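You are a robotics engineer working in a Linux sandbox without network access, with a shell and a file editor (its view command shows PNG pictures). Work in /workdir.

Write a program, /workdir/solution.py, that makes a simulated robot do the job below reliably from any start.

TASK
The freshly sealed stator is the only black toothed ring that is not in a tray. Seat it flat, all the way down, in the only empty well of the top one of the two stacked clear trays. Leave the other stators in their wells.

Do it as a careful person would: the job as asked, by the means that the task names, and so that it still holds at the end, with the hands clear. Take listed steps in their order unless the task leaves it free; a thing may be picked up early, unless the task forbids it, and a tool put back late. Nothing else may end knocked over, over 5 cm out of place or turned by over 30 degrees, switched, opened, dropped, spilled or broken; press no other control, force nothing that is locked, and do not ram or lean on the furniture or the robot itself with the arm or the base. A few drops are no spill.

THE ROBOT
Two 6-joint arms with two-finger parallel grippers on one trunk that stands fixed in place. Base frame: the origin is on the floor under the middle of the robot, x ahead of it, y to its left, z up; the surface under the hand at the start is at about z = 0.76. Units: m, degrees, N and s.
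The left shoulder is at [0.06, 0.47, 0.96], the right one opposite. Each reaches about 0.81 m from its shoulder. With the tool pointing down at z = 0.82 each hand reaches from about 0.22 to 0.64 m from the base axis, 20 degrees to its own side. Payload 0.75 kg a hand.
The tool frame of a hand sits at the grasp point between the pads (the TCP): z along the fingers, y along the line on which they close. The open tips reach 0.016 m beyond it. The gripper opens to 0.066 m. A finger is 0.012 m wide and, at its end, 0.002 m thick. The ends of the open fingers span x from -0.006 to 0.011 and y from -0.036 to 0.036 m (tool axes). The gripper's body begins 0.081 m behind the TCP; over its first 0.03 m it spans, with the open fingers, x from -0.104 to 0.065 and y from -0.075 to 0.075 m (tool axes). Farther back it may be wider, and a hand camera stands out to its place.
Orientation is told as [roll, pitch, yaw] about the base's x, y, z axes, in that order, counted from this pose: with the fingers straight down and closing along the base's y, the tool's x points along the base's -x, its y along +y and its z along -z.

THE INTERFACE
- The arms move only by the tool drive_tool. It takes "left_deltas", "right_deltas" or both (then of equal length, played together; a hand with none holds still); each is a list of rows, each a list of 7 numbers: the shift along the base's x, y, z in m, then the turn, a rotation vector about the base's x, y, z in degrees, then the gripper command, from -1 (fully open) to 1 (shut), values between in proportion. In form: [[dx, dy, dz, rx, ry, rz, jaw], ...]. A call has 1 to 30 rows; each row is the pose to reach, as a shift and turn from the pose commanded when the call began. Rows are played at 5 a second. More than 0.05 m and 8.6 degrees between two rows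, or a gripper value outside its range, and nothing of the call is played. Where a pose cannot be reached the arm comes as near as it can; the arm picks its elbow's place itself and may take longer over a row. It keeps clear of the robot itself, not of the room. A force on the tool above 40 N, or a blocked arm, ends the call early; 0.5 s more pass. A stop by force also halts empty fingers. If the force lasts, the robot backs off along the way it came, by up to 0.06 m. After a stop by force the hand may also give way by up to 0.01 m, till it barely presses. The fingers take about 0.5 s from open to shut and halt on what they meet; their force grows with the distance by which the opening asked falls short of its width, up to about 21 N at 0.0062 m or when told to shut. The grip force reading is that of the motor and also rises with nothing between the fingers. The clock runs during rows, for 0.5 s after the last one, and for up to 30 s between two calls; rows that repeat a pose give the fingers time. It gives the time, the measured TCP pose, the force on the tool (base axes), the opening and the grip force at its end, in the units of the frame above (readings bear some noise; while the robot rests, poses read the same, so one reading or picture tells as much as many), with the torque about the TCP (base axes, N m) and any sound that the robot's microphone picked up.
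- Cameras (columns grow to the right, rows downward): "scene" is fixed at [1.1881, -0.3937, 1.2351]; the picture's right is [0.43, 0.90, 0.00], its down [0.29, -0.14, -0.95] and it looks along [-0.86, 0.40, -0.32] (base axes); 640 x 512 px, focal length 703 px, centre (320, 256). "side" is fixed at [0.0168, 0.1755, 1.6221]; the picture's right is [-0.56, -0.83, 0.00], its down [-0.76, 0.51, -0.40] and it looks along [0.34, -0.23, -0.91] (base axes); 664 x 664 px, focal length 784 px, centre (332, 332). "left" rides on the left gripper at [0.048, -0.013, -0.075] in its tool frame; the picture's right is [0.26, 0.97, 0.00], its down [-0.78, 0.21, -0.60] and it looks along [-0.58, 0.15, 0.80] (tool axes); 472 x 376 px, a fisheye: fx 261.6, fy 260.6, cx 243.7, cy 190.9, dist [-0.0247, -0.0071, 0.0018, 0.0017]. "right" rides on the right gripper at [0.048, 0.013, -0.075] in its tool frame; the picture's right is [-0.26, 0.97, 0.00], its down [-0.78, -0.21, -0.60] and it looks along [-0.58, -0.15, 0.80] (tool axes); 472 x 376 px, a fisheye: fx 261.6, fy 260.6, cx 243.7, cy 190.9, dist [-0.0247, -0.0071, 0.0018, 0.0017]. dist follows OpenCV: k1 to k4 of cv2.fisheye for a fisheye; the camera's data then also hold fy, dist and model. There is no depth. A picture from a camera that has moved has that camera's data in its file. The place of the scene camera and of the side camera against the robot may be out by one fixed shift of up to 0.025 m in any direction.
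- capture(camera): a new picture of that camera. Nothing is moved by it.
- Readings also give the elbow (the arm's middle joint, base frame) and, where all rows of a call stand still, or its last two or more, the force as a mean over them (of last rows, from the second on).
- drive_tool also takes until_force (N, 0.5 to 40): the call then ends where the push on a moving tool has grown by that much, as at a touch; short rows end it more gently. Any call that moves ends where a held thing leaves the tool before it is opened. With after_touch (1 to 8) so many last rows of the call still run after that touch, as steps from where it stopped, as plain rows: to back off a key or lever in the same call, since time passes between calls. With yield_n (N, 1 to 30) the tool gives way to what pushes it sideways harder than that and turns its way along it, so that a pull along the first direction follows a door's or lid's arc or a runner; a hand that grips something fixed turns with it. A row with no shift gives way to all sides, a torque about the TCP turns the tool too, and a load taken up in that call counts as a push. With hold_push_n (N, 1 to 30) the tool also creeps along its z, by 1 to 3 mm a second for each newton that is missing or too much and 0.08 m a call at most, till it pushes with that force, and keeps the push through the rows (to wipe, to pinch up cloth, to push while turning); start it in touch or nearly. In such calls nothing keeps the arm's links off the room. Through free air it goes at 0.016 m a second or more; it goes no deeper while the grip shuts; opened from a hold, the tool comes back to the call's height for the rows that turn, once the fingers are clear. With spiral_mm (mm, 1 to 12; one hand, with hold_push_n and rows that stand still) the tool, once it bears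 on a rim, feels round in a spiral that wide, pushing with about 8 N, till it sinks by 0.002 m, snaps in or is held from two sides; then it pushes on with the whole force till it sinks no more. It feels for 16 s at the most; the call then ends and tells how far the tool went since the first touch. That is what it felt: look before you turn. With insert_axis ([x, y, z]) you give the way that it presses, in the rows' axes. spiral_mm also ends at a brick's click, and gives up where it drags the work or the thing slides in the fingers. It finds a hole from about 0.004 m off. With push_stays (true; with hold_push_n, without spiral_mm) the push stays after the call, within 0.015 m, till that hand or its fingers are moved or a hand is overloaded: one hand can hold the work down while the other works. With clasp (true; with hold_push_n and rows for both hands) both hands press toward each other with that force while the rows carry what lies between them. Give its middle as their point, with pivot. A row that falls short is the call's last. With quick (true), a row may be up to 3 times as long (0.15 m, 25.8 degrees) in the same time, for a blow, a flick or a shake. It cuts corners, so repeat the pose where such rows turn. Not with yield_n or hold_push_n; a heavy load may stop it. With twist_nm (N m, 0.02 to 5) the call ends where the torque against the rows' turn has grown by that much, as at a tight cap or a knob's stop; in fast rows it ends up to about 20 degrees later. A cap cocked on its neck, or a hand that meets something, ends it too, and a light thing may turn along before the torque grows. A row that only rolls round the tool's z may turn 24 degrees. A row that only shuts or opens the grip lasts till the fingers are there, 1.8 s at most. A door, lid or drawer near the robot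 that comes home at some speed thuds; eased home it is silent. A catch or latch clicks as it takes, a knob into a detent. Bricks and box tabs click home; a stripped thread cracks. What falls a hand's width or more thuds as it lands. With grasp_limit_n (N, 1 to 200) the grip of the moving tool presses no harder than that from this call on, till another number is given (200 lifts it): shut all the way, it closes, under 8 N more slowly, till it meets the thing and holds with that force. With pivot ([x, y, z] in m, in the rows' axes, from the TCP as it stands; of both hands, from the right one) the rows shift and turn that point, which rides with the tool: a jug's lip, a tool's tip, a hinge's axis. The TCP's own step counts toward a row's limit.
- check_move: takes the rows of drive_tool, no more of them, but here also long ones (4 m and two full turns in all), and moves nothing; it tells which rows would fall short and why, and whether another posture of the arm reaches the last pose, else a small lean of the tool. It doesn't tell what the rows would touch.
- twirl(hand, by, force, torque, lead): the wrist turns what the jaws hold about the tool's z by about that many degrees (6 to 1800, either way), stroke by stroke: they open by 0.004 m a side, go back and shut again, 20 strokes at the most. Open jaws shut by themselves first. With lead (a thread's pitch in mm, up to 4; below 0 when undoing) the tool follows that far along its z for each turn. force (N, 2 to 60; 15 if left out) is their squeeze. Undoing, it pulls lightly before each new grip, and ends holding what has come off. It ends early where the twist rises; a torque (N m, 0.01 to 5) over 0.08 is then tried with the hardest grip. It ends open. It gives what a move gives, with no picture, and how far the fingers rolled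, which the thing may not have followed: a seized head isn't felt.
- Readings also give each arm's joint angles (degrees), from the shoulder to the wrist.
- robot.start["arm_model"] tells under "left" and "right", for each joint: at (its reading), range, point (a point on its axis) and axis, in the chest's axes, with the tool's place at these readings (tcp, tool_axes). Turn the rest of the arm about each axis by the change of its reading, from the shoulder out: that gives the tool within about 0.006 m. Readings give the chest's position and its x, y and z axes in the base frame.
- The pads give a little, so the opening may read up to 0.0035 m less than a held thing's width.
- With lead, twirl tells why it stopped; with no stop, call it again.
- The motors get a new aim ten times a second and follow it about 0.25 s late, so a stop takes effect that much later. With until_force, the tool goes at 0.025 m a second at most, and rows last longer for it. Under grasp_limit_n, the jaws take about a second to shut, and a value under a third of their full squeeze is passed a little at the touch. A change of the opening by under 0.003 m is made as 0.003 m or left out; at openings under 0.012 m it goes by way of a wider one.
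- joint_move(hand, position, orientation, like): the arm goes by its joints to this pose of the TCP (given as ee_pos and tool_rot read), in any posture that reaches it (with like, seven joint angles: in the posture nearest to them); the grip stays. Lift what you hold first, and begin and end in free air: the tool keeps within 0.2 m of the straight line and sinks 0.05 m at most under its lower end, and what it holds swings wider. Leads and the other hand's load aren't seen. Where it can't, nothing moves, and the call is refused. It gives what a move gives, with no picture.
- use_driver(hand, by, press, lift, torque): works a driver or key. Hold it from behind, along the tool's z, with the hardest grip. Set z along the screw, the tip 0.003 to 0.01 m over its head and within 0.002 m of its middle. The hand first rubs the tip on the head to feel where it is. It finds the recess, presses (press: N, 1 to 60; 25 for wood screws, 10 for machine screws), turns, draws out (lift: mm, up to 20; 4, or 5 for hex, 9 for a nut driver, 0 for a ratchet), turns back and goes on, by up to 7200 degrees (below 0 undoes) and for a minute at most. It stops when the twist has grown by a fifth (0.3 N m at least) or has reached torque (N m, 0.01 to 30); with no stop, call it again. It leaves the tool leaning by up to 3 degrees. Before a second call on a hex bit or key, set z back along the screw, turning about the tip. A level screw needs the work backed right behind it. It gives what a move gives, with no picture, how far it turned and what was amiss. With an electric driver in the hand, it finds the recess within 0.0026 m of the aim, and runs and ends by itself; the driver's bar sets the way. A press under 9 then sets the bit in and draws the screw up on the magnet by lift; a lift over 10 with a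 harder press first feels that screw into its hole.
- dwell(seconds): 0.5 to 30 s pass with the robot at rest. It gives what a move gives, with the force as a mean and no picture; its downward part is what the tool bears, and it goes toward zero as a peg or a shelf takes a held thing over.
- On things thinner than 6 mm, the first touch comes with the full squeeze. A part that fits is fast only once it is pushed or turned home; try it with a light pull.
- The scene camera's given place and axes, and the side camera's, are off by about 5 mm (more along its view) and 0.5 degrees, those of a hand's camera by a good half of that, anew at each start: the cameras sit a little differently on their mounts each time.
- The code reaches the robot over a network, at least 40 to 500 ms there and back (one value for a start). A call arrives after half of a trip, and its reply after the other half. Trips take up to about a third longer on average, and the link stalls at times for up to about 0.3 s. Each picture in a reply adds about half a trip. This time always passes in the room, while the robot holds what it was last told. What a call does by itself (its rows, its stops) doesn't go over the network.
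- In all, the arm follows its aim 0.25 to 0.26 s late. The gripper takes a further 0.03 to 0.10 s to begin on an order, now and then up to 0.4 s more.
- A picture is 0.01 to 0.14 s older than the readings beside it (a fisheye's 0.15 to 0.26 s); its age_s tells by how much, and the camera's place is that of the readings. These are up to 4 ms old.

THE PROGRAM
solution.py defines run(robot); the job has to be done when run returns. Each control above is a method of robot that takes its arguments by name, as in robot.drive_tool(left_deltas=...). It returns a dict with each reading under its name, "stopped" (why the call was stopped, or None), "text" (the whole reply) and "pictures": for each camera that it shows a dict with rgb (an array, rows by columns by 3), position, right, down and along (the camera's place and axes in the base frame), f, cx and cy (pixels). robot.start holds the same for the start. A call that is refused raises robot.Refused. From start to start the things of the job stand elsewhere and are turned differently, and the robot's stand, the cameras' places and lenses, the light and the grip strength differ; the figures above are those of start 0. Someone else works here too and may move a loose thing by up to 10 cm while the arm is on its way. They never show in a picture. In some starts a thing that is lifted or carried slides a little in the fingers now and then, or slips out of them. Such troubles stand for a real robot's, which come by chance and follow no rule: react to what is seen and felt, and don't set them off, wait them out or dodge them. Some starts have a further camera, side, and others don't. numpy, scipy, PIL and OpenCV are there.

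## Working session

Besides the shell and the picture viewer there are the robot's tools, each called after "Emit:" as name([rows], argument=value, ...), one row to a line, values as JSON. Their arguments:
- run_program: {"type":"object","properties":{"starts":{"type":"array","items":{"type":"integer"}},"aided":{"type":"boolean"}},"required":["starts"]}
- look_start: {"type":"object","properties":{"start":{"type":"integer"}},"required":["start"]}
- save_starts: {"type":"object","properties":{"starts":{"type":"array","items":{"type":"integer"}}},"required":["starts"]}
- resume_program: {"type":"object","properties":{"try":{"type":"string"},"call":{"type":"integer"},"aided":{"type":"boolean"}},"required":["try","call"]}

Start 0 reads:
time: 0.0
left_ee_pos: [0.3181, 0.1555, 1.0439]
left_tool_rot: [0.4, 0.5, -0.1]
left_force: [1.2, 0.7, 0.7]
left_wrist_torque: [-0.01, 0.02, 0.01]
left_finger_gap: 0.0659
left_finger_force: 0.1
left_joint angles: [50.6, 9.6, 0.0, 80.7, 0.1, 90.3, 50.5]
left_elbow: [0.1291, 0.386, 1.2461]
right_ee_pos: [0.3354, -0.1144, 1.0514]
right_tool_rot: [-0.6, 0.5, 0.1]
right_force: [0.2, 0.5, 0.8]
right_wrist_torque: [-0.03, -0.02, 0.03]
right_finger_gap: 0.0659
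right_finger_force: 0.1
right_joint angles: [52.3, 19.0, 0.0, 65.9, 0.0, 96.0, 52.1]
right_elbow: [0.154, -0.3481, 1.224]
chest position: [0.0001, 0.0, 0.9599]
chest axes: [[1.0, -0.0002, 0.0], [0.0002, 1.0, 0.0], [0.0, 0.0, 1.0]]
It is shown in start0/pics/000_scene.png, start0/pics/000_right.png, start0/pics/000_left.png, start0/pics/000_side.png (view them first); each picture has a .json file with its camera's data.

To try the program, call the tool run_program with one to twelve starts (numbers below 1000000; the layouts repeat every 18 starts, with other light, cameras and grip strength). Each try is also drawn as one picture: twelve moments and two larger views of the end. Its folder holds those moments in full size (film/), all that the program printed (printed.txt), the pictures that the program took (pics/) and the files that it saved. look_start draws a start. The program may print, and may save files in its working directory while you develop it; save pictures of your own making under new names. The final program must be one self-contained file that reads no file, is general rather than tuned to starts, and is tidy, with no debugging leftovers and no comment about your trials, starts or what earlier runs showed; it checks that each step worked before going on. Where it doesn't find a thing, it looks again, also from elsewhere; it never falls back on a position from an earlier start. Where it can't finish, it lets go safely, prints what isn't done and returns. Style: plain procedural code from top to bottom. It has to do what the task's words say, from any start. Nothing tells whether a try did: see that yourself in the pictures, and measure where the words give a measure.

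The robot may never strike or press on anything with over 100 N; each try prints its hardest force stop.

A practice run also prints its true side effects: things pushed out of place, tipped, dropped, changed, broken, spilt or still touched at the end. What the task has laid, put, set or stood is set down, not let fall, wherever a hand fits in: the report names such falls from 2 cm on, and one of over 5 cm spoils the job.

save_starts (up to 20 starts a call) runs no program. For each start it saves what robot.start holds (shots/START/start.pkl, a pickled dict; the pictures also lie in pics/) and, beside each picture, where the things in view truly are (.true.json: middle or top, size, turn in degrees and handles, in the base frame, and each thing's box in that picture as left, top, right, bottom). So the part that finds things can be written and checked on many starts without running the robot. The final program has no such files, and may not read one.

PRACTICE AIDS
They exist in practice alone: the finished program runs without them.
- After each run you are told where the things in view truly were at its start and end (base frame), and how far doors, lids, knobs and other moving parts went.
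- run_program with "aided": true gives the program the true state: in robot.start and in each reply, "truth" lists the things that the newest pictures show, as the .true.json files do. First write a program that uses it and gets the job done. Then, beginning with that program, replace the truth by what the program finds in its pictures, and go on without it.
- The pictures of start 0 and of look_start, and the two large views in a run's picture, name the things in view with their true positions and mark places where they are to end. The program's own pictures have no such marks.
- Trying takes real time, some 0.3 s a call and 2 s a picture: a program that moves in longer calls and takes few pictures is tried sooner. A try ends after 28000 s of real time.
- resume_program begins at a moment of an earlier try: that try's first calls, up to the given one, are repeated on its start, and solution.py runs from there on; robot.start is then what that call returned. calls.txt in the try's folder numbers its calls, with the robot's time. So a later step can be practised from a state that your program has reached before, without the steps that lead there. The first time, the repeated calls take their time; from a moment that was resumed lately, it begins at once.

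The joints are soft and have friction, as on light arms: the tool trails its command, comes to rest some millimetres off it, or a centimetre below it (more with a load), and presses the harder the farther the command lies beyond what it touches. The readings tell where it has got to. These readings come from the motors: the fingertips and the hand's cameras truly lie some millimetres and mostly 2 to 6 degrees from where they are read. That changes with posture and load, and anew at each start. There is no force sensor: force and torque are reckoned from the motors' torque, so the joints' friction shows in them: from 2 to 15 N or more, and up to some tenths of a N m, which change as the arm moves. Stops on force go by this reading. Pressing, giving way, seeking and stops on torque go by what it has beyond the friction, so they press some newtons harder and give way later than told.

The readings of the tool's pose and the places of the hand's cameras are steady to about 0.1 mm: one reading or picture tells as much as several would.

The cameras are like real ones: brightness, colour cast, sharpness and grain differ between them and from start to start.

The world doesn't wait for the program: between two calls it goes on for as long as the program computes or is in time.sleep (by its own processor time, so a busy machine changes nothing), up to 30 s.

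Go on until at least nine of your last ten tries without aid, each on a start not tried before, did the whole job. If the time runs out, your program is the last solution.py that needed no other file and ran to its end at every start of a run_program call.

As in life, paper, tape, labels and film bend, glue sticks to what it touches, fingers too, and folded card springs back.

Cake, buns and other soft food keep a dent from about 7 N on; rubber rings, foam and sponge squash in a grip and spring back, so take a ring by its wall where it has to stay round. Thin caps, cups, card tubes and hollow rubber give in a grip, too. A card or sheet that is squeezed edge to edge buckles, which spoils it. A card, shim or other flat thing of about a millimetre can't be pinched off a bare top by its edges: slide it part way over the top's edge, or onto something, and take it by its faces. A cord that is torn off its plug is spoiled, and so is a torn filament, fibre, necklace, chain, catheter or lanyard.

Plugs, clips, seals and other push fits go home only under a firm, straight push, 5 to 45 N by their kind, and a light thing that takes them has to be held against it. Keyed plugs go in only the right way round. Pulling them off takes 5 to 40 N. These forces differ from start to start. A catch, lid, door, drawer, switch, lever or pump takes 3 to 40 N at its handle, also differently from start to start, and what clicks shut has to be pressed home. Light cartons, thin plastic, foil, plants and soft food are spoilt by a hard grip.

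```bash
cd /workdir; ls -laR . | head -50; cat start0/pics/*.json; nproc; python3 -c "import numpy, scipy, cv2, PIL; print(numpy.__version__, scipy.__version__, cv2.__version__, PIL.__version__)"; pip list 2>/dev/null
```

```text
.:
total 16
drwxr-xr-x  4 agent agent 4096 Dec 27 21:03 .
drwxr-xr-x 22 root  root  4096 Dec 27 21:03 ..
drwxr-xr-x  2 agent agent 4096 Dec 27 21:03 pics
drwxr-xr-x  3 agent agent 4096 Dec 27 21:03 start0

./pics:
total 8
drwxr-xr-x 2 agent agent 4096 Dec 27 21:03 .
drwxr-xr-x 4 agent agent 4096 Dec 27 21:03 ..

./start0:
total 12
drwxr-xr-x 3 agent agent 4096 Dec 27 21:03 .
drwxr-xr-x 4 agent agent 4096 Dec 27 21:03 ..
drwxr-xr-x 2 agent agent 4096 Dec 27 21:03 pics

./start0/pics:
total 1680
drwxr-xr-x 2 agent agent   4096 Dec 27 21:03 .
drwxr-xr-x 3 agent agent   4096 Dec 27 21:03 ..
-rw-r--r-- 1 agent agent    275 Jan  1  1970 000_left.json
-rw-r--r-- 1 agent agent 291564 Jan  1  1970 000_left.png
-rw-r--r-- 1 agent agent    277 Jan  1  1970 000_right.json
-rw-r--r-- 1 agent agent 277920 Jan  1  1970 000_right.png
-rw-r--r-- 1 agent agent    198 Jan  1  1970 000_scene.json
-rw-r--r-- 1 agent agent 475531 Jan  1  1970 000_scene.png
-rw-r--r-- 1 agent agent    199 Jan  1  1970 000_side.json
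-rw-r--r-- 1 agent agent 642483 Jan  1  1970 000_side.png
{"position": [0.2705, 0.1419, 1.1196], "right": [-0.2545, 0.9671, 0.0086], "down": [0.7805, 0.2001, 0.5922], "along": [0.5709, 0.1574, -0.8058], "f": 261.6, "cx": 243.7, "cy": 190.9, "fy": 260.6, "dist": [-0.0247, -0.0071, 0.0018, 0.0017], "model": "fisheye", "age_s": 0.223}{"position": [0.2876, -0.1005, 1.1257], "right": [0.2555, 0.9667, -0.0135], "down": [0.7806, -0.198, 0.5929], "along": [0.5705, -0.1621, -0.8051], "f": 261.6, "cx": 243.7, "cy": 190.9, "fy": 260.6, "dist": [-0.0247, -0.0071, 0.0018, 0.0017], "model": "fisheye", "age_s": 0.171}{"position": [1.1881, -0.3937, 1.2351], "right": [0.4278, 0.9039, 0.0], "down": [0.2924, -0.1384, -0.9462], "along": [-0.8553, 0.4048, -0.3235], "f": 703.4, "cx": 320.0, "cy": 256.0, "age_s": 0.103}{"position": [0.0168, 0.1755, 1.6221], "right": [-0.5585, -0.8295, 0.0], "down": [-0.7588, 0.5109, -0.4041], "along": [0.3352, -0.2257, -0.9147], "f": 783.6, "cx": 332.0, "cy": 332.0, "age_s": 0.096}2
2.3.5 1.16.1 4.12.0 12.3.0
```

View /workdir/start0/pics/000_scene.png

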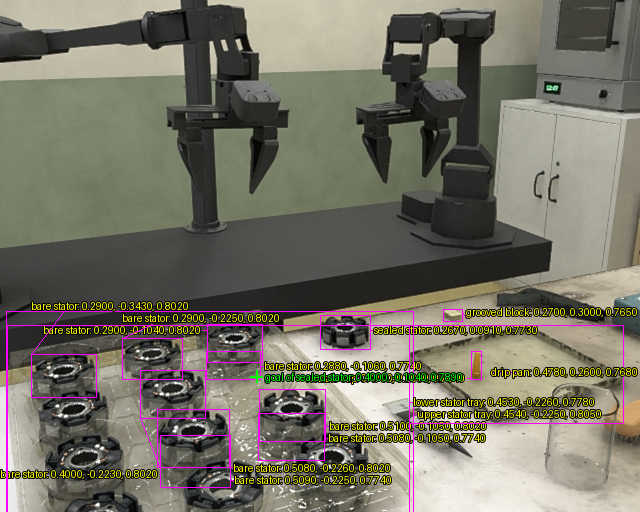

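View /workdir/start0/pics/000_right.png

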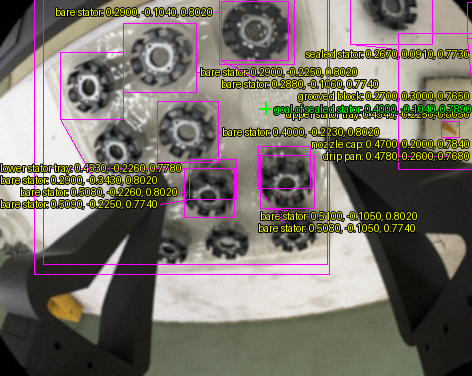

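View /workdir/start0/pics/000_left.png

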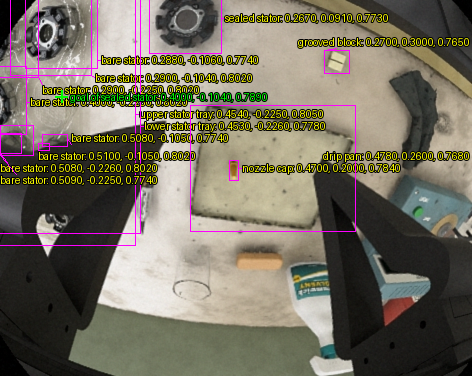

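View /workdir/start0/pics/000_side.png

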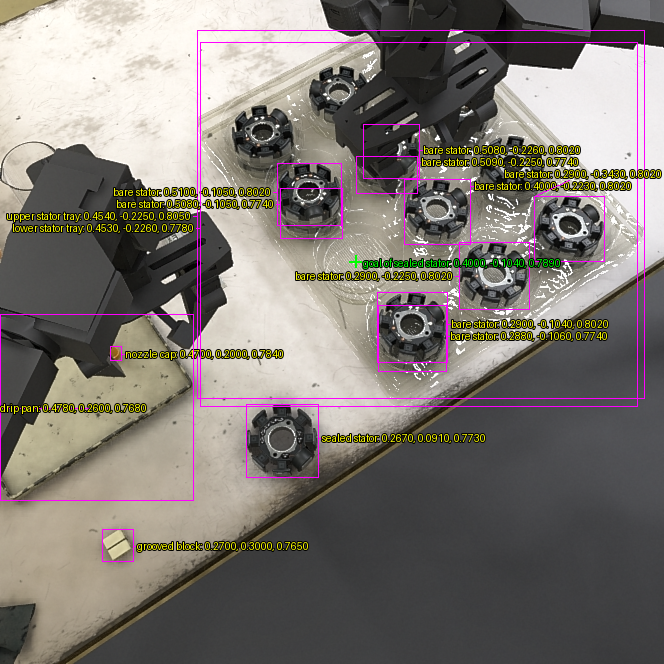

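Emit:
save_starts(starts=[0,1,2,3,4,5,6,7,8,9,10,11,12,13,14,15,16,17])

```text
shots/0: start.pkl, pics/000_scene.true.json, pics/000_right.true.json, pics/000_left.true.json, pics/000_side.true.json
shots/1: start.pkl, pics/000_scene.true.json, pics/000_right.true.json, pics/000_left.true.json, pics/000_side.true.json
shots/2: start.pkl, pics/000_scene.true.json, pics/000_right.true.json, pics/000_left.true.json, pics/000_side.true.json
shots/3: start.pkl, pics/000_scene.true.json, pics/000_right.true.json, pics/000_left.true.json, pics/000_side.true.json
shots/4: start.pkl, pics/000_scene.true.json, pics/000_right.true.json, pics/000_left.true.json, pics/000_side.true.json
shots/5: start.pkl, pics/000_scene.true.json, pics/000_right.true.json, pics/000_left.true.json, pics/000_side.true.json
shots/6: start.pkl, pics/000_scene.true.json, pics/000_right.true.json, pics/000_left.true.json, pics/000_side.true.json
shots/7: start.pkl, pics/000_scene.true.json, pics/000_right.true.json, pics/000_left.true.json, pics/000_side.true.json
shots/8: start.pkl, pics/000_scene.true.json, pics/000_right.true.json, pics/000_left.true.json, pics/000_side.true.json
shots/9: start.pkl, pics/000_scene.true.json, pics/000_right.true.json, pics/000_left.true.json, pics/000_side.true.json
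shots/10: start.pkl, pics/000_scene.true.json, pics/000_right.true.json, pics/000_left.true.json, pics/000_side.true.json
shots/11: start.pkl, pics/000_scene.true.json, pics/000_right.true.json, pics/000_left.true.json, pics/000_side.true.json
shots/12: start.pkl, pics/000_scene.true.json, pics/000_right.true.json, pics/000_left.true.json, pics/000_side.true.json
shots/13: start.pkl, pics/000_scene.true.json, pics/000_right.true.json, pics/000_left.true.json, pics/000_side.true.json
shots/14: start.pkl, pics/000_scene.true.json, pics/000_right.true.json, pics/000_left.true.json, pics/000_side.true.json
shots/15: start.pkl, pics/000_scene.true.json, pics/000_right.true.json, pics/000_left.true.json, pics/000_side.true.json
shots/16: start.pkl, pics/000_scene.true.json, pics/000_right.true.json, pics/000_left.true.json, pics/000_side.true.json
shots/17: start.pkl, pics/000_scene.true.json, pics/000_right.true.json, pics/000_left.true.json, pics/000_side.true.json
```

```bash
cd /workdir; ls shots/0 shots/0/pics; cat shots/0/pics/000_side.true.json; echo; python3 -c "
import pickle
s=pickle.load(open('shots/0/start.pkl','rb'))
for k,v in s.items():
    if k=='pictures':
        for c,p in v.items(): print(c,{a:(b if a!='rgb' else b.shape) for a,b in p.items()})
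    else: print(k,repr(v))
"
```

```text
shots/0:
pics
start.pkl

shots/0/pics:
000_left.json
000_left.png
000_left.true.json
000_right.json
000_right.png
000_right.true.json
000_scene.json
000_scene.png
000_scene.true.json
000_side.json
000_side.png
000_side.true.json
{"time_s": 0.0, "things": [{"name": "sealed stator", "centre": [0.267, 0.091, 0.773], "size": [0.08, 0.08, 0.026], "yaw": -167.0, "tilt": 0, "foot_top_z": [0.76, 0.786], "box": [246, 404, 318, 477]}, {"name": "upper tray empty well", "top": [0.4, -0.104, 0.789], "size": [0.086, 0.086], "yaw": -90.0}, {"name": "bare stator", "centre": [0.29, -0.104, 0.802], "size": [0.08, 0.08, 0.026], "yaw": -90.0, "tilt": 0, "foot_top_z": [0.789, 0.815], "box": [377, 292, 447, 362]}, {"name": "bare stator", "centre": [0.29, -0.225, 0.802], "size": [0.08, 0.08, 0.026], "yaw": -90.0, "tilt": 0, "foot_top_z": [0.789, 0.815], "box": [459, 242, 529, 309]}, {"name": "bare stator", "centre": [0.4, -0.223, 0.802], "size": [0.08, 0.08, 0.026], "yaw": -90.0, "tilt": 0, "foot_top_z": [0.789, 0.815], "box": [404, 179, 470, 244]}, {"name": "bare stator", "centre": [0.288, -0.106, 0.774], "size": [0.08, 0.08, 0.026], "yaw": -109.0, "tilt": 0, "foot_top_z": [0.761, 0.787], "box": [378, 305, 446, 371]}, {"name": "upper stator tray", "centre": [0.454, -0.225, 0.805], "size": [0.381, 0.461, 0.036], "yaw": -90.0, "tilt": 0, "foot_top_z": [0.787, 0.823], "box": [197, 30, 644, 398]}, {"name": "bare stator", "centre": [0.51, -0.105, 0.802], "size": [0.08, 0.08, 0.026], "yaw": 160.0, "tilt": 0, "foot_top_z": [0.789, 0.815], "box": [277, 163, 341, 225]}, {"name": "nozzle cap", "centre": [0.47, 0.2, 0.784], "size": [0.014, 0.014, 0.04], "yaw": -90.0, "tilt": 0, "foot_top_z": [0.764, 0.804], "box": [110, 346, 121, 360]}, {"name": "grooved block",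 "centre": [0.27, 0.3, 0.765], "size": [0.022, 0.025, 0.01], "yaw": -90.0, "tilt": 0, "foot_top_z": [0.76, 0.77], "box": [102, 529, 133, 561]}, {"name": "lower stator tray", "centre": [0.453, -0.226, 0.778], "size": [0.381, 0.461, 0.036], "yaw": -90.0, "tilt": 0, "foot_top_z": [0.76, 0.796], "box": [200, 42, 637, 406]}, {"name": "bare stator", "centre": [0.508, -0.226, 0.802], "size": [0.08, 0.08, 0.026], "yaw": -165.0, "tilt": 0, "foot_top_z": [0.789, 0.815], "box": [363, 124, 419, 178]}, {"name": "bare stator", "centre": [0.508, -0.105, 0.774], "size": [0.08, 0.08, 0.026], "yaw": -7.0, "tilt": 0, "foot_top_z": [0.761, 0.787], "box": [280, 188, 342, 238]}, {"name": "drip pan", "centre": [0.478, 0.26, 0.768], "size": [0.235, 0.2, 0.016], "yaw": -89.0, "tilt": 0, "foot_top_z": [0.76, 0.776], "box": [0, 314, 193, 500]}, {"name": "bare stator", "centre": [0.29, -0.343, 0.802], "size": [0.08, 0.08, 0.026], "yaw": -90.0, "tilt": 0, "foot_top_z": [0.789, 0.815], "box": [534, 196, 604, 261]}, {"name": "bare stator", "centre": [0.509, -0.225, 0.774], "size": [0.08, 0.08, 0.026], "yaw": 130.0, "tilt": 0, "foot_top_z": [0.761, 0.787], "box": [356, 156, 417, 193]}]}
stopped None
text 'time: 0.0\nleft_ee_pos: [0.3181, 0.1555, 1.0439]\nleft_tool_rot: [0.4, 0.5, -0.1]\nleft_force: [1.2, 0.7, 0.7]\nleft_wrist_torque: [-0.01, 0.02, 0.01]\nleft_finger_gap: 0.0659\nleft_finger_force: 0.1\nleft_joint angles: [50.6, 9.6, 0.0, 80.7, 0.1, 90.3, 50.5]\nleft_elbow: [0.1291, 0.386, 1.2461]\nright_ee_pos: [0.3354, -0.1144, 1.0514]\nright_tool_rot: [-0.6, 0.5, 0.1]\nright_force: [0.2, 0.5, 0.8]\nright_wrist_torque: [-0.03, -0.02, 0.03]\nright_finger_gap: 0.0659\nright_finger_force: 0.1\nright_joint angles: [52.3, 19.0, 0.0, 65.9, 0.0, 96.0, 52.1]\nright_elbow: [0.154, -0.3481, 1.224]\nchest position: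 [0.0001, 0.0, 0.9599]\nchest axes: [[1.0, -0.0002, 0.0], [0.0002, 1.0, 0.0], [0.0, 0.0, 1.0]]'
time 0.0
left_ee_pos [0.3181, 0.1555, 1.0439]
left_tool_rot [0.4, 0.5, -0.1]
left_force [1.2, 0.7, 0.7]
left_wrist_torque [-0.01, 0.02, 0.01]
left_finger_gap 0.0659
left_finger_force 0.1
left_joint angles [50.6, 9.6, 0.0, 80.7, 0.1, 90.3, 50.5]
left_elbow [0.1291, 0.386, 1.2461]
right_ee_pos [0.3354, -0.1144, 1.0514]
right_tool_rot [-0.6, 0.5, 0.1]
right_force [0.2, 0.5, 0.8]
right_wrist_torque [-0.03, -0.02, 0.03]
right_finger_gap 0.0659
right_finger_force 0.1
right_joint angles [52.3, 19.0, 0.0, 65.9, 0.0, 96.0, 52.1]
right_elbow [0.154, -0.3481, 1.224]
chest position [0.0001, 0.0, 0.9599]
chest axes [[1.0, -0.0002, 0.0], [0.0002, 1.0, 0.0], [0.0, 0.0, 1.0]]
scene {'position': array([ 1.1881, -0.3937,  1.2351]), 'right': array([0.4278, 0.9039, 0.    ]), 'down': array([ 0.2924, -0.1384, -0.9462]), 'along': array([-0.8553,  0.4048, -0.3235]), 'f': 703.4, 'cx': 320.0, 'cy': 256.0, 'age_s': 0.103, 'rgb': (512, 640, 3)}
right {'position': array([ 0.2876, -0.1005,  1.1257]), 'right': array([ 0.2555,  0.9667, -0.0135]), 'down': array([ 0.7806, -0.198 ,  0.5929]), 'along': array([ 0.5705, -0.1621, -0.8051]), 'f': 261.6, 'cx': 243.7, 'cy': 190.9, 'fy': 260.6, 'dist': array([-0.0247, -0.0071,  0.0018,  0.0017]), 'model': 'fisheye', 'age_s': 0.171, 'rgb': (376, 472, 3)}
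left {'position': array([0.2705, 0.1419, 1.1196]), 'right': array([-0.2545,  0.9671,  0.0086]), 'down': array([0.7805, 0.2001, 0.5922]), 'along': array([ 0.5709,  0.1574, -0.8058]), 'f': 261.6, 'cx': 243.7, 'cy': 190.9, 'fy': 260.6, 'dist': array([-0.0247, -0.0071,  0.0018,  0.0017]), 'model': 'fisheye', 'age_s': 0.223, 'rgb': (376, 472, 3)}
side {'position': array([0.0168, 0.1755, 1.6221]), 'right': array([-0.5585, -0.8295,  0.    ]), 'down': array([-0.7588,  0.5109, -0.4041]), 'along': array([ 0.3352, -0.2257, -0.9147]), 'f': 783.6, 'cx': 332.0, 'cy': 332.0, 'age_s': 0.096, 'rgb': (664, 664, 3)}
arm_model {'left': {'at': [50.56, 9.65, 0.0, 80.75, 0.13, 90.26, 50.48], 'range': [[-175.0, 175.0], [-104.0, 70.0], [0.0, 0.0], [2.0, 178.0], [-175.0, 175.0], [-105.0, 126.0], [-175.0, 175.0]], 'point': [[0.06, 0.47, -0.048], [0.06, 0.47, 0.0], [0.06, 0.47, 0.0], [0.1292, 0.3858, 0.2858], [0.2563, 0.2314, 0.2844], [0.3198, 0.1541, 0.2837], [0.3188, 0.1549, 0.179]], 'axis': [[0.0, 0.0, -1.0], [0.7723, 0.6352, 0.0], [0.0, 0.0, 0.0], [0.7723, 0.6352, 0.0], [-0.6352, 0.7723, 0.0069], [0.7723, 0.6352, -0.0023], [0.0091, -0.0075, 0.9999]], 'slides': [False, False, False, False, False, False, False], 'tcp': [0.3181, 0.1556, 0.084], 'tool_axes': [[-1.0, 0.0007, 0.0083], [0.0008, 1.0, 0.0074], [-0.0083, 0.0075, -0.9999]]}, 'right': {'at': [52.27, 18.98, 0.0, 65.87, 0.03, 95.98, 52.14], 'range': [[-175.0, 175.0], [-104.0, 70.0], [0.0, 0.0], [2.0, 178.0], [-175.0, 175.0], [-105.0, 126.0], [-175.0, 175.0]], 'point': [[0.06, -0.47, -0.0481], [0.06, -0.47, 0.0], [0.06, -0.47, 0.0], [0.1542, -0.3483, 0.2643], [0.2761, -0.1907, 0.2822], [0.337, -0.112, 0.2912], [0.336, -0.1131, 0.1865]], 'axis': [[0.0, 0.0, 1.0], [-0.7909, 0.612, 0.0], [0.0, 0.0, 0.0], [-0.7909, 0.612, 0.0], [0.6095, 0.7877, 0.0897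], [-0.7909, 0.6119, 0.0006], [-0.0094, -0.0112, -0.9999]], 'slides': [False, False, False, False, False, False, False], 'tcp': [0.3352, -0.1142, 0.0915], 'tool_axes': [[-1.0, -0.0014, 0.0086], [-0.0015, 0.9999, -0.0112], [-0.0086, -0.0112, -0.9999]]}}
```

```bash
cd /workdir; python3 -c "
import pickle,json,glob
import numpy as np
for i in range(18):
    s=pickle.load(open(f'shots/{i}/start.pkl','rb'))
    print('---',i,list(s['pictures']), s['left_ee_pos'], s['right_ee_pos'], s['chest position'])
    seen={}
    for f in glob.glob(f'shots/{i}/pics/*.true.json'):
        d=json.load(open(f))
        d = d if isinstance(d,list) else d.get('things',d)
        for t in d:
            seen[(t['name'],str(t.get('middle',t.get('top'))))]=t
    for k,t in sorted(seen.items()):
        if 'bare' in k[0]: continue
        print('  ',{a:b for a,b in t.items() if a!='box'})
" | head -150
```

```text
--- 0 ['scene', 'right', 'left', 'side'] [0.3181, 0.1555, 1.0439] [0.3354, -0.1144, 1.0514] [0.0001, 0.0, 0.9599]
   {'name': 'drip pan', 'centre': [0.478, 0.26, 0.768], 'size': [0.235, 0.2, 0.016], 'yaw': -89.0, 'tilt': 0, 'foot_top_z': [0.76, 0.776]}
   {'name': 'grooved block', 'centre': [0.27, 0.3, 0.765], 'size': [0.022, 0.025, 0.01], 'yaw': -90.0, 'tilt': 0, 'foot_top_z': [0.76, 0.77]}
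   {'name': 'lower stator tray', 'centre': [0.453, -0.226, 0.778], 'size': [0.381, 0.461, 0.036], 'yaw': -90.0, 'tilt': 0, 'foot_top_z': [0.76, 0.796]}
   {'name': 'nozzle cap', 'centre': [0.47, 0.2, 0.784], 'size': [0.014, 0.014, 0.04], 'yaw': -90.0, 'tilt': 0, 'foot_top_z': [0.764, 0.804]}
   {'name': 'sealed stator', 'centre': [0.267, 0.091, 0.773], 'size': [0.08, 0.08, 0.026], 'yaw': -167.0, 'tilt': 0, 'foot_top_z': [0.76, 0.786]}
   {'name': 'upper stator tray', 'centre': [0.454, -0.225, 0.805], 'size': [0.381, 0.461, 0.036], 'yaw': -90.0, 'tilt': 0, 'foot_top_z': [0.787, 0.823]}
   {'name': 'upper tray empty well', 'top': [0.4, -0.104, 0.789], 'size': [0.086, 0.086], 'yaw': -90.0}
--- 1 ['scene', 'right', 'left', 'side'] [0.3409, 0.0966, 1.0175] [0.2652, -0.1172, 1.072] [-0.0002, -0.0, 0.9599]
   {'name': 'drip pan', 'centre': [0.528, 0.26, 0.768], 'size': [0.235, 0.2, 0.016], 'yaw': -89.0, 'tilt': 0, 'foot_top_z': [0.76, 0.776]}
   {'name': 'grooved block', 'centre': [0.32, 0.3, 0.765], 'size': [0.022, 0.025, 0.01], 'yaw': -90.0, 'tilt': 0, 'foot_top_z': [0.76, 0.77]}
   {'name': 'lower stator tray', 'centre': [0.503, -0.226, 0.778], 'size': [0.381, 0.461, 0.036], 'yaw': -90.0, 'tilt': 0, 'foot_top_z': [0.76, 0.796]}
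   {'name': 'nozzle cap', 'centre': [0.52, 0.2, 0.784], 'size': [0.014, 0.014, 0.04], 'yaw': -90.0, 'tilt': 0, 'foot_top_z': [0.764, 0.804]}
   {'name': 'sealant tube', 'centre': [0.612, 0.06, 0.77], 'size': [0.025, 0.038, 0.171], 'yaw': 0.0, 'tilt': 84, 'foot_top_z': [0.748, 0.791]}
   {'name': 'sealed stator', 'centre': [0.294, 0.05, 0.773], 'size': [0.08, 0.08, 0.026], 'yaw': 56.0, 'tilt': 0, 'foot_top_z': [0.76, 0.786]}
   {'name': 'upper stator tray', 'centre': [0.504, -0.225, 0.805], 'size': [0.381, 0.461, 0.036], 'yaw': -90.0, 'tilt': 0, 'foot_top_z': [0.787, 0.823]}
   {'name': 'upper tray empty well', 'top': [0.45, -0.104, 0.789], 'size': [0.086, 0.086], 'yaw': -90.0}
--- 2 ['scene', 'right', 'left', 'side'] [0.2789, 0.081, 1.0569] [0.3125, -0.1668, 1.0647] [0.0001, -0.0, 0.9601]
   {'name': 'lower stator tray', 'centre': [0.453, -0.226, 0.778], 'size': [0.381, 0.461, 0.036], 'yaw': -90.0, 'tilt': 0, 'foot_top_z': [0.76, 0.796]}
   {'name': 'sealed stator', 'centre': [0.378, 0.071, 0.773], 'size': [0.08, 0.08, 0.026], 'yaw': 70.0, 'tilt': 0, 'foot_top_z': [0.76, 0.786]}
   {'name': 'upper stator tray', 'centre': [0.454, -0.225, 0.805], 'size': [0.381, 0.461, 0.036], 'yaw': -90.0, 'tilt': 0, 'foot_top_z': [0.787, 0.823]}
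   {'name': 'upper tray empty well', 'top': [0.4, -0.104, 0.789], 'size': [0.086, 0.086], 'yaw': -90.0}
--- 3 ['scene', 'right', 'left', 'side'] [0.3225, 0.1463, 1.0456] [0.2733, -0.096, 1.0834] [-0.0, 0.0001, 0.9598]
   {'name': 'drip pan', 'centre': [0.528, 0.26, 0.768], 'size': [0.235, 0.2, 0.016], 'yaw': -89.0, 'tilt': 0, 'foot_top_z': [0.76, 0.776]}
   {'name': 'grooved block', 'centre': [0.32, 0.3, 0.765], 'size': [0.022, 0.025, 0.01], 'yaw': -90.0, 'tilt': 0, 'foot_top_z': [0.76, 0.77]}
   {'name': 'lower stator tray', 'centre': [0.503, -0.226, 0.778], 'size': [0.381, 0.461, 0.036], 'yaw': -90.0, 'tilt': 0, 'foot_top_z': [0.76, 0.796]}
   {'name': 'nozzle cap', 'centre': [0.52, 0.2, 0.784], 'size': [0.014, 0.014, 0.04], 'yaw': -90.0, 'tilt': 0, 'foot_top_z': [0.764, 0.804]}
   {'name': 'sealant tube', 'centre': [0.612, 0.06, 0.77], 'size': [0.025, 0.038, 0.171], 'yaw': 0.0, 'tilt': 84, 'foot_top_z': [0.748, 0.791]}
   {'name': 'sealed stator', 'centre': [0.3, 0.08, 0.773], 'size': [0.08, 0.08, 0.026], 'yaw': 14.0, 'tilt': 0, 'foot_top_z': [0.76, 0.786]}
   {'name': 'upper stator tray', 'centre': [0.504, -0.225, 0.805], 'size': [0.381, 0.461, 0.036], 'yaw': -90.0, 'tilt': 0, 'foot_top_z': [0.787, 0.823]}
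   {'name': 'upper tray empty well', 'top': [0.45, -0.104, 0.789], 'size': [0.086, 0.086], 'yaw': -90.0}
--- 4 ['scene', 'right', 'left', 'side'] [0.3585, 0.2162, 1.0251] [0.3518, -0.0378, 0.972] [-0.0002, -0.0001, 0.96]
   {'name': 'drip pan', 'centre': [0.478, 0.31, 0.768], 'size': [0.235, 0.2, 0.016], 'yaw': -89.0, 'tilt': 0, 'foot_top_z': [0.76, 0.776]}
   {'name': 'grooved block', 'centre': [0.27, 0.35, 0.765], 'size': [0.022, 0.025, 0.01], 'yaw': -90.0, 'tilt': 0, 'foot_top_z': [0.76, 0.77]}
   {'name': 'lower stator tray', 'centre': [0.453, -0.176, 0.778], 'size': [0.381, 0.461, 0.036], 'yaw': -90.0, 'tilt': 0, 'foot_top_z': [0.76, 0.796]}
   {'name': 'nozzle cap', 'centre': [0.47, 0.25, 0.784], 'size': [0.014, 0.014, 0.04], 'yaw': -90.0, 'tilt': 0, 'foot_top_z': [0.764, 0.804]}
   {'name': 'sealed stator', 'centre': [0.258, 0.2, 0.773], 'size': [0.08, 0.08, 0.026], 'yaw': -42.0, 'tilt': 0, 'foot_top_z': [0.76, 0.786]}
   {'name': 'upper stator tray', 'centre': [0.454, -0.175, 0.805], 'size': [0.381, 0.461, 0.036], 'yaw': -90.0, 'tilt': 0, 'foot_top_z': [0.787, 0.823]}
   {'name': 'upper tray empty well', 'top': [0.4, -0.054, 0.789], 'size': [0.086, 0.086], 'yaw': -90.0}
--- 5 ['scene', 'right', 'left', 'side'] [0.3125, 0.1672, 1.0885] [0.3401, -0.0963, 0.973] [-0.0, -0.0001, 0.9601]
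   {'name': 'lower stator tray', 'centre': [0.454, -0.226, 0.778], 'size': [0.381, 0.461, 0.036], 'yaw': -90.0, 'tilt': 0, 'foot_top_z': [0.76, 0.796]}
   {'name': 'sealed stator', 'centre': [0.234, 0.134, 0.773], 'size': [0.08, 0.08, 0.026], 'yaw': -5.0, 'tilt': 0, 'foot_top_z': [0.76, 0.786]}
   {'name': 'upper stator tray', 'centre': [0.455, -0.224, 0.805], 'size': [0.381, 0.461, 0.036], 'yaw': -90.0, 'tilt': 0, 'foot_top_z': [0.787, 0.823]}
   {'name': 'upper tray empty well', 'top': [0.4, -0.104, 0.789], 'size': [0.086, 0.086], 'yaw': -90.0}
--- 6 ['scene', 'right', 'left', 'side'] [0.3387, 0.104, 0.9734] [0.3262, -0.1374, 1.0503] [0.0001, 0.0, 0.9601]
   {'name': 'drip pan', 'centre': [0.528, 0.26, 0.768], 'size': [0.235, 0.2, 0.016], 'yaw': -89.0, 'tilt': 0, 'foot_top_z': [0.76, 0.776]}
   {'name': 'grooved block', 'centre': [0.32, 0.3, 0.765], 'size': [0.022, 0.025, 0.01], 'yaw': -90.0, 'tilt': 0, 'foot_top_z': [0.76, 0.77]}
   {'name': 'lower stator tray', 'centre': [0.503, -0.226, 0.778], 'size': [0.381, 0.461, 0.036], 'yaw': -90.0, 'tilt': 0, 'foot_top_z': [0.76, 0.796]}
   {'name': 'nozzle cap', 'centre': [0.52, 0.2, 0.784], 'size': [0.014, 0.014, 0.04], 'yaw': -90.0, 'tilt': 0, 'foot_top_z': [0.764, 0.804]}
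   {'name': 'sealant tube', 'centre': [0.612, 0.06, 0.77], 'size': [0.025, 0.038, 0.171], 'yaw': 0.0, 'tilt': 84, 'foot_top_z': [0.748, 0.791]}
   {'name': 'sealed stator', 'centre': [0.333, 0.073, 0.773], 'size': [0.08, 0.08, 0.026], 'yaw': -95.0, 'tilt': 0, 'foot_top_z': [0.76, 0.786]}
   {'name': 'upper stator tray', 'centre': [0.504, -0.225, 0.805], 'size': [0.381, 0.461, 0.036], 'yaw': -90.0, 'tilt': 0, 'foot_top_z': [0.787, 0.823]}
   {'name': 'upper tray empty well', 'top': [0.45, -0.104, 0.789], 'size': [0.086, 0.086], 'yaw': -90.0}
--- 7 ['scene', 'right', 'left', 'side'] [0.3947, 0.1362, 0.9734] [0.3559, -0.2199, 1.0537] [-0.0001, -0.0002, 0.9599]
   {'name': 'drip pan', 'centre': [0.528, 0.26, 0.768], 'size': [0.235, 0.2, 0.016], 'yaw': -89.0, 'tilt': 0, 'foot_top_z': [0.76, 0.776]}
   {'name': 'grooved block', 'centre': [0.32, 0.3, 0.765], 'size': [0.022, 0.025, 0.01], 'yaw': -90.0, 'tilt': 0, 'foot_top_z': [0.76, 0.77]}
   {'name': 'lower stator tray', 'centre': [0.503, -0.226, 0.778], 'size': [0.381, 0.461, 0.036], 'yaw': -90.0, 'tilt': 0, 'foot_top_z': [0.76, 0.796]}
   {'name': 'nozzle cap', 'centre': [0.52, 0.2, 0.784], 'size': [0.014, 0.014, 0.04], 'yaw': -90.0, 'tilt': 0, 'foot_top_z': [0.764, 0.804]}
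   {'name': 'sealant tube', 'centre': [0.612, 0.06, 0.77], 'size': [0.025, 0.038, 0.171], 'yaw': 0.0, 'tilt': 84, 'foot_top_z': [0.748, 0.791]}
   {'name': 'sealed stator', 'centre': [0.385, 0.041, 0.773], 'size': [0.08, 0.08, 0.026], 'yaw': 125.0, 'tilt': 0, 'foot_top_z': [0.76, 0.786]}
   {'name': 'upper stator tray', 'centre': [0.504, -0.225, 0.805], 'size': [0.381, 0.461, 0.036], 'yaw': -90.0, 'tilt': 0, 'foot_top_z': [0.787, 0.823]}
   {'name': 'upper tray empty well', 'top': [0.45, -0.104, 0.789], 'size': [0.086, 0.086], 'yaw': -90.0}
--- 8 ['scene', 'right', 'left', 'side'] [0.2646, 0.1202, 1.0724] [0.316, -0.1598, 1.0587] [0.0, -0.0, 0.96]
   {'name': 'grooved block', 'centre': [0.32, 0.3, 0.765], 'size': [0.022, 0.025, 0.01], 'yaw': -90.0, 'tilt': 0, 'foot_top_z': [0.76, 0.77]}
   {'name': 'lower stator tray', 'centre': [0.503, -0.226, 0.778], 'size': [0.381, 0.461, 0.036], 'yaw': -90.0, 'tilt': 0, 'foot_top_z': [0.76, 0.796]}
   {'name': 'sealed stator', 'centre': [0.382, 0.071, 0.773], 'size': [0.08, 0.08, 0.026], 'yaw': -63.0, 'tilt': 0, 'foot_top_z': [0.76, 0.786]}
   {'name': 'upper stator tray', 'centre': [0.504, -0.225, 0.805], 'size': [0.381, 0.461, 0.036], 'yaw': -90.0, 'tilt': 0, 'foot_top_z': [0.787, 0.823]}
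   {'name': 'upper tray empty well', 'top': [0.45, -0.104, 0.789], 'size': [0.086, 0.086], 'yaw': -90.0}
--- 9 ['scene', 'right', 'left', 'side'] [0.3744, 0.1854, 1.0095] [0.2643, -0.1201, 1.0708] [-0.0001, -0.0001, 0.96]
   {'name': 'drip pan', 'centre': [0.477, 0.26, 0.768], 'size': [0.235, 0.2, 0.016], 'yaw': -88.0, 'tilt': 0, 'foot_top_z': [0.76, 0.776]}
   {'name': 'grooved block', 'centre': [0.27, 0.3, 0.765], 'size': [0.022, 0.025, 0.01], 'yaw': -90.0, 'tilt': 0, 'foot_top_z': [0.76, 0.77]}
   {'name': 'lower stator tray', 'centre': [0.454, -0.226, 0.778], 'size': [0.381, 0.461, 0.036], 'yaw': -90.0, 'tilt': 0, 'foot_top_z': [0.76, 0.796]}
   {'name': 'nozzle cap', 'centre': [0.47, 0.2, 0.784], 'size': [0.014, 0.014, 0.04], 'yaw': -90.0, 'tilt': 0, 'foot_top_z': [0.764, 0.804]}
   {'name': 'sealant tube', 'centre': [0.562, 0.06, 0.77], 'size': [0.025, 0.038, 0.171], 'yaw': 0.0, 'tilt': 84, 'foot_top_z': [0.748, 0.791]}
   {'name': 'sealed stator', 'centre': [0.264, 0.108, 0.773], 'size': [0.08, 0.08, 0.026], 'yaw': -134.0, 'tilt': 0, 'foot_top_z': [0.76, 0.786]}
   {'name': 'upper stator tray', 'centre': [0.455, -0.224, 0.805], 'size': [0.381, 0.461, 0.036], 'yaw': -90.0, 'tilt': 0, 'foot_top_z': [0.787, 0.823]}
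   {'name': 'upper tray empty well', 'top': [0.4, -0.104, 0.789], 'size': [0.086, 0.086], 'yaw': -90.0}
--- 10 ['scene', 'right', 'left', 'side'] [0.2698, 0.1077, 1.0679] [0.3154, -0.1614, 1.0827] [0.0001, 0.0, 0.9599]
   {'name': 'grooved block', 'centre': [0.27, 0.3, 0.765], 'size': [0.022, 0.025, 0.01], 'yaw': -90.0, 'tilt': 0, 'foot_top_z': [0.76, 0.77]}
   {'name': 'lower stator tray', 'centre': [0.453, -0.226, 0.778], 'size': [0.381, 0.461, 0.036], 'yaw': -90.0, 'tilt': 0, 'foot_top_z': [0.76, 0.796]}
   {'name': 'sealed stator', 'centre': [0.374, 0.058, 0.773], 'size': [0.08, 0.08, 0.026], 'yaw': -111.0, 'tilt': 0, 'foot_top_z': [0.76, 0.786]}
   {'name': 'upper stator tray', 'centre': [0.454, -0.225, 0.805], 'size': [0.381, 0.461, 0.036], 'yaw': -90.0, 'tilt': 0, 'foot_top_z': [0.787, 0.823]}
   {'name': 'upper tray empty well', 'top': [0.4, -0.104, 0.789], 'size': [0.086, 0.086], 'yaw': -90.0}
--- 11 ['scene', 'right', 'left', 'side'] [0.328, 0.1343, 1.017] [0.328, -0.1336, 1.0252] [0.0, 0.0001, 0.9599]
   {'name': 'drip pan', 'centre': [0.478, 0.26, 0.768], 'size': [0.235, 0.2, 0.016], 'yaw': -89.0, 'tilt': 0, 'foot_top_z': [0.76, 0.776]}
   {'name': 'grooved block', 'centre': [0.27, 0.3, 0.765], 'size': [0.022, 0.025, 0.01], 'yaw': -90.0, 'tilt': 0, 'foot_top_z': [0.76, 0.77]}
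   {'name': 'lower stator tray', 'centre': [0.453, -0.226, 0.778], 'size': [0.381, 0.461, 0.036], 'yaw': -90.0, 'tilt': 0, 'foot_top_z': [0.76, 0.796]}
   {'name': 'nozzle cap', 'centre': [0.47, 0.2, 0.784], 'size': [0.014, 0.014, 0.04], 'yaw': -90.0, 'tilt': 0, 'foot_top_z': [0.764, 0.804]}
   {'name': 'sealed stator', 'centre': [0.274, 0.115, 0.773], 'size': [0.08, 0.08, 0.026], 'yaw': 146.0, 'tilt': 0, 'foot_top_z': [0.76, 0.786]}
   {'name': 'upper stator tray', 'centre': [0.454, -0.225, 0.805], 'size': [0.381, 0.461, 0.036], 'yaw': -90.0, 'tilt': 0, 'foot_top_z': [0.787, 0.823]}
   {'name': 'upper tray empty well', 'top': [0.4, -0.104, 0.789], 'size': [0.086, 0.086], 'yaw': -90.0}
--- 12 ['scene', 'right', 'left', 'side'] [0.3179, 0.1569, 1.0466] [0.3386, -0.1024, 1.0019] [0.0002, -0.0001, 0.96]
   {'name': 'grooved block', 'centre': [0.32, 0.3, 0.765], 'size': [0.022, 0.025, 0.01], 'yaw': -90.0, 'tilt': 0, 'foot_top_z': [0.76, 0.77]}
   {'name': 'lower stator tray', 'centre': [0.504, -0.226, 0.778], 'size': [0.381, 0.461, 0.036], 'yaw': -90.0, 'tilt': 0, 'foot_top_z': [0.76, 0.796]}
   {'name': 'nozzle cap', 'centre': [0.52, 0.2, 0.784], 'size': [0.014, 0.014, 0.04], 'yaw': -90.0, 'tilt': 0, 'foot_top_z': [0.764, 0.804]}
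   {'name': 'sealed stator', 'centre': [0.305, 0.155, 0.773], 'size': [0.08, 0.08, 0.026], 'yaw': -166.0, 'tilt': 0, 'foot_top_z': [0.76, 0.786]}
   {'name': 'upper stator tray', 'centre': [0.505, -0.224, 0.805], 'size': [0.381, 0.461, 0.036], 'yaw': -90.0, 'tilt': 0, 'foot_top_z': [0.787, 0.823]}
   {'name': 'upper tray empty well', 'top': [0.45, -0.104, 0.789], 'size': [0.086, 0.086], 'yaw': -90.0}
--- 13 ['scene', 'right', 'left', 'side'] [0.3458, 0.0787, 1.0427] [0.2953, -0.196, 1.1043] [-0.0003, 0.0001, 0.9599]
   {'name': 'drip pan', 'centre': [0.478, 0.21, 0.768], 'size': [0.235, 0.2, 0.016], 'yaw': -89.0, 'tilt': 0, 'foot_top_z': [0.76, 0.776]}
   {'name': 'grooved block', 'centre': [0.27, 0.25, 0.765], 'size': [0.022, 0.025, 0.01], 'yaw': -90.0, 'tilt': 0, 'foot_top_z': [0.76, 0.77]}
   {'name': 'lower stator tray', 'centre': [0.453, -0.276, 0.778], 'size': [0.381, 0.461, 0.036], 'yaw': -90.0, 'tilt': 0, 'foot_top_z': [0.76, 0.796]}
   {'name': 'nozzle cap', 'centre': [0.47, 0.15, 0.784], 'size': [0.014, 0.014, 0.04], 'yaw': -90.0, 'tilt': 0, 'foot_top_z': [0.764, 0.804]}
   {'name': 'sealant tube', 'centre': [0.562, 0.01, 0.77], 'size': [0.025, 0.038, 0.171], 'yaw': 0.0, 'tilt': 84, 'foot_top_z': [0.748, 0.791]}
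   {'name': 'sealed stator', 'centre': [0.268, -0.002, 0.773], 'size': [0.08, 0.08, 0.026], 'yaw': 123.0, 'tilt': 0, 'foot_top_z': [0.76, 0.786]}
   {'name': 'upper stator tray', 'centre': [0.454, -0.275, 0.805], 'size': [0.381, 0.461, 0.036], 'yaw': -90.0, 'tilt': 0, 'foot_top_z': [0.787, 0.823]}
   {'name': 'upper tray empty well', 'top': [0.4, -0.154, 0.789], 'size': [0.086, 0.086], 'yaw': -90.0}
--- 14 ['scene', 'right', 'left', 'side'] [0.2859, 0.049, 1.0503] [0.3485, -0.2315, 1.0118] [0.0001, 0.0001, 0.9601]
   {'name': 'lower stator tray', 'centre': [0.453, -0.276, 0.778], 'size': [0.381, 0.461, 0.036], 'yaw': -90.0, 'tilt': 0, 'foot_top_z': [0.76, 0.796]}
   {'name': 'sealed stator', 'centre': [0.271, 0.056, 0.773], 'size': [0.08, 0.08, 0.026], 'yaw': 83.0, 'tilt': 0, 'foot_top_z': [0.76, 0.786]}
   {'name': 'upper stator tray', 'centre': [0.454, -0.275, 0.805], 'size': [0.381, 0.461, 0.036], 'yaw': -90.0, 'tilt': 0, 'foot_top_z': [0.787, 0.823]}
   {'name': 'upper tray empty well', 'top': [0.4, -0.154, 0.789], 'size': [0.086, 0.086], 'yaw': -90.0}
--- 15 ['scene', 'right', 'left', 'side'] [0.3538, 0.2244, 1.042] [0.2745, -0.0927, 1.0846] [0.0002, -0.0002, 0.9601]
   {'name': 'drip pan', 'centre': [0.478, 0.31, 0.768], 'size': [0.235, 0.2, 0.016], 'yaw': -89.0, 'tilt': 0, 'foot_top_z': [0.76, 0.776]}
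   {'name': 'grooved block', 'centre': [0.27, 0.35, 0.765], 'size': [0.022, 0.025, 0.01], 'yaw': -90.0, 'tilt': 0, 'foot_top_z': [0.76, 0.77]}
   {'name': 'lower stator tray', 'centre': [0.453, -0.176, 0.778], 'size': [0.381, 0.461, 0.036], 'yaw': -90.0, 'tilt': 0, 'foot_top_z': [0.76, 0.796]}
   {'name': 'nozzle cap', 'centre': [0.47, 0.25, 0.784], 'size': [0.014, 0.014, 0.04], 'yaw': -90.0, 'tilt': 0, 'foot_top_z': [0.764, 0.804]}
   {'name': 'sealant tube', 'centre': [0.562, 0.11, 0.77], 'size': [0.025, 0.038, 0.171], 'yaw': 0.0, 'tilt': 84, 'foot_top_z': [0.748, 0.791]}
   {'name': 'sealed stator', 'centre': [0.251, 0.13, 0.773], 'size': [0.08, 0.08, 0.026], 'yaw': 118.0, 'tilt': 0, 'foot_top_z': [0.76, 0.786]}
   {'name': 'upper stator tray', 'centre': [0.454, -0.175, 0.805], 'size': [0.381, 0.461, 0.036], 'yaw': -90.0, 'tilt': 0, 'foot_top_z': [0.787, 0.823]}
   {'name': 'upper tray empty well', 'top': [0.4, -0.054, 0.789], 'size': [0.086, 0.086], 'yaw': -90.0}
--- 16 ['scene', 'right', 'left', 'side'] [0.2813, 0.0722, 1.059] [0.4231, -0.2661, 0.9962] [-0.0002, 0.0, 0.9599]
   {'name': 'lower stator tray', 'centre': [0.454, -0.276, 0.778], 'size': [0.381, 0.461, 0.036], 'yaw': -90.0, 'tilt': 0, 'foot_top_z': [0.76, 0.796]}
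   {'name': 'sealed stator', 'centre': [0.268, 0.066, 0.773], 'size': [0.08, 0.08, 0.026], 'yaw': 35.0, 'tilt': 0, 'foot_top_z': [0.76, 0.786]}
   {'name': 'upper stator tray', 'centre': [0.455, -0.274, 0.805], 'size': [0.381, 0.461, 0.036], 'yaw': -90.0, 'tilt': 0, 'foot_top_z': [0.787, 0.823]}
   {'name': 'upper tray empty well', 'top': [0.4, -0.154, 0.789], 'size': [0.086, 0.086], 'yaw': -90.0}
--- 17 ['scene', 'right', 'left', 'side'] [0.3956, 0.1342, 0.9721] [0.3329, -0.1208, 1.0447] [0.0002, -0.0, 0.96]
   {'name': 'drip pan', 'centre': [0.477, 0.26, 0.768], 'size': [0.235, 0.2, 0.016], 'yaw': -88.0, 'tilt': 0, 'foot_top_z': [0.76, 0.776]}
   {'name': 'grooved block', 'centre': [0.27, 0.3, 0.765], 'size': [0.022, 0.025, 0.01], 'yaw': -90.0, 'tilt': 0, 'foot_top_z': [0.76, 0.77]}
   {'name': 'lower stator tray', 'centre': [0.454, -0.226, 0.778], 'size': [0.381, 0.461, 0.036], 'yaw': -90.0, 'tilt': 0, 'foot_top_z': [0.76, 0.796]}
   {'name': 'nozzle cap', 'centre': [0.47, 0.2, 0.784], 'size': [0.014, 0.014, 0.04], 'yaw': -90.0, 'tilt': 0, 'foot_top_z': [0.764, 0.804]}
   {'name': 'sealant tube', 'centre': [0.562, 0.06, 0.77], 'size': [0.025, 0.038, 0.171], 'yaw': 0.0, 'tilt': 84, 'foot_top_z': [0.748, 0.791]}
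   {'name': 'sealed stator', 'centre': [0.288, 0.084, 0.773], 'size': [0.08, 0.08, 0.026], 'yaw': 28.0, 'tilt': 0, 'foot_top_z': [0.76, 0.786]}
   {'name': 'upper stator tray', 'centre': [0.455, -0.224, 0.805], 'size': [0.381, 0.461, 0.036], 'yaw': -90.0, 'tilt': 0, 'foot_top_z': [0.787, 0.823]}
   {'name': 'upper tray empty well', 'top': [0.4, -0.104, 0.789], 'size': [0.086, 0.086], 'yaw': -90.0}
```

```bash
cd /workdir; mkdir -p tmp; cat > montage.py <<'E'
import sys, cv2, numpy as np
def montage(files, cols, scale=1.0, labels=None):
    ims=[cv2.imread(f) if isinstance(f,str) else f for f in files]
    h=max(i.shape[0] for i in ims); w=max(i.shape[1] for i in ims)
    rows=(len(ims)+cols-1)//cols
    out=np.zeros((rows*h,cols*w,3),np.uint8)
    for k,i in enumerate(ims):
        i=i.copy()
        cv2.putText(i,str(labels[k] if labels else k),(5,22),0,0.7,(0,255,255),2)
        out[k//cols*h:k//cols*h+i.shape[0],k%cols*w:k%cols*w+i.shape[1]]=i
    return cv2.resize(out,None,fx=scale,fy=scale,interpolation=cv2.INTER_AREA if scale<1 else cv2.INTER_CUBIC)
E
python3 -c "
from montage import *
cv2.imwrite('tmp/m_side.png',montage([f'shots/{i}/pics/000_side.png' for i in range(12)],4,0.7))
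cv2.imwrite('tmp/m_scene.png',montage([f'shots/{i}/pics/000_scene.png' for i in range(12)],4,0.7))
cv2.imwrite('tmp/m_left.png',montage([f'shots/{i}/pics/000_left.png' for i in range(12)],4,1))
cv2.imwrite('tmp/m_right.png',montage([f'shots/{i}/pics/000_right.png' for i in range(12)],4,1))
i=cv2.imread('shots/0/pics/000_side.png')
cv2.imwrite('tmp/z.png',cv2.resize(i[160:500,200:540],None,fx=4,fy=4,interpolation=cv2.INTER_CUBIC))
"
```

```text
(no output)
```

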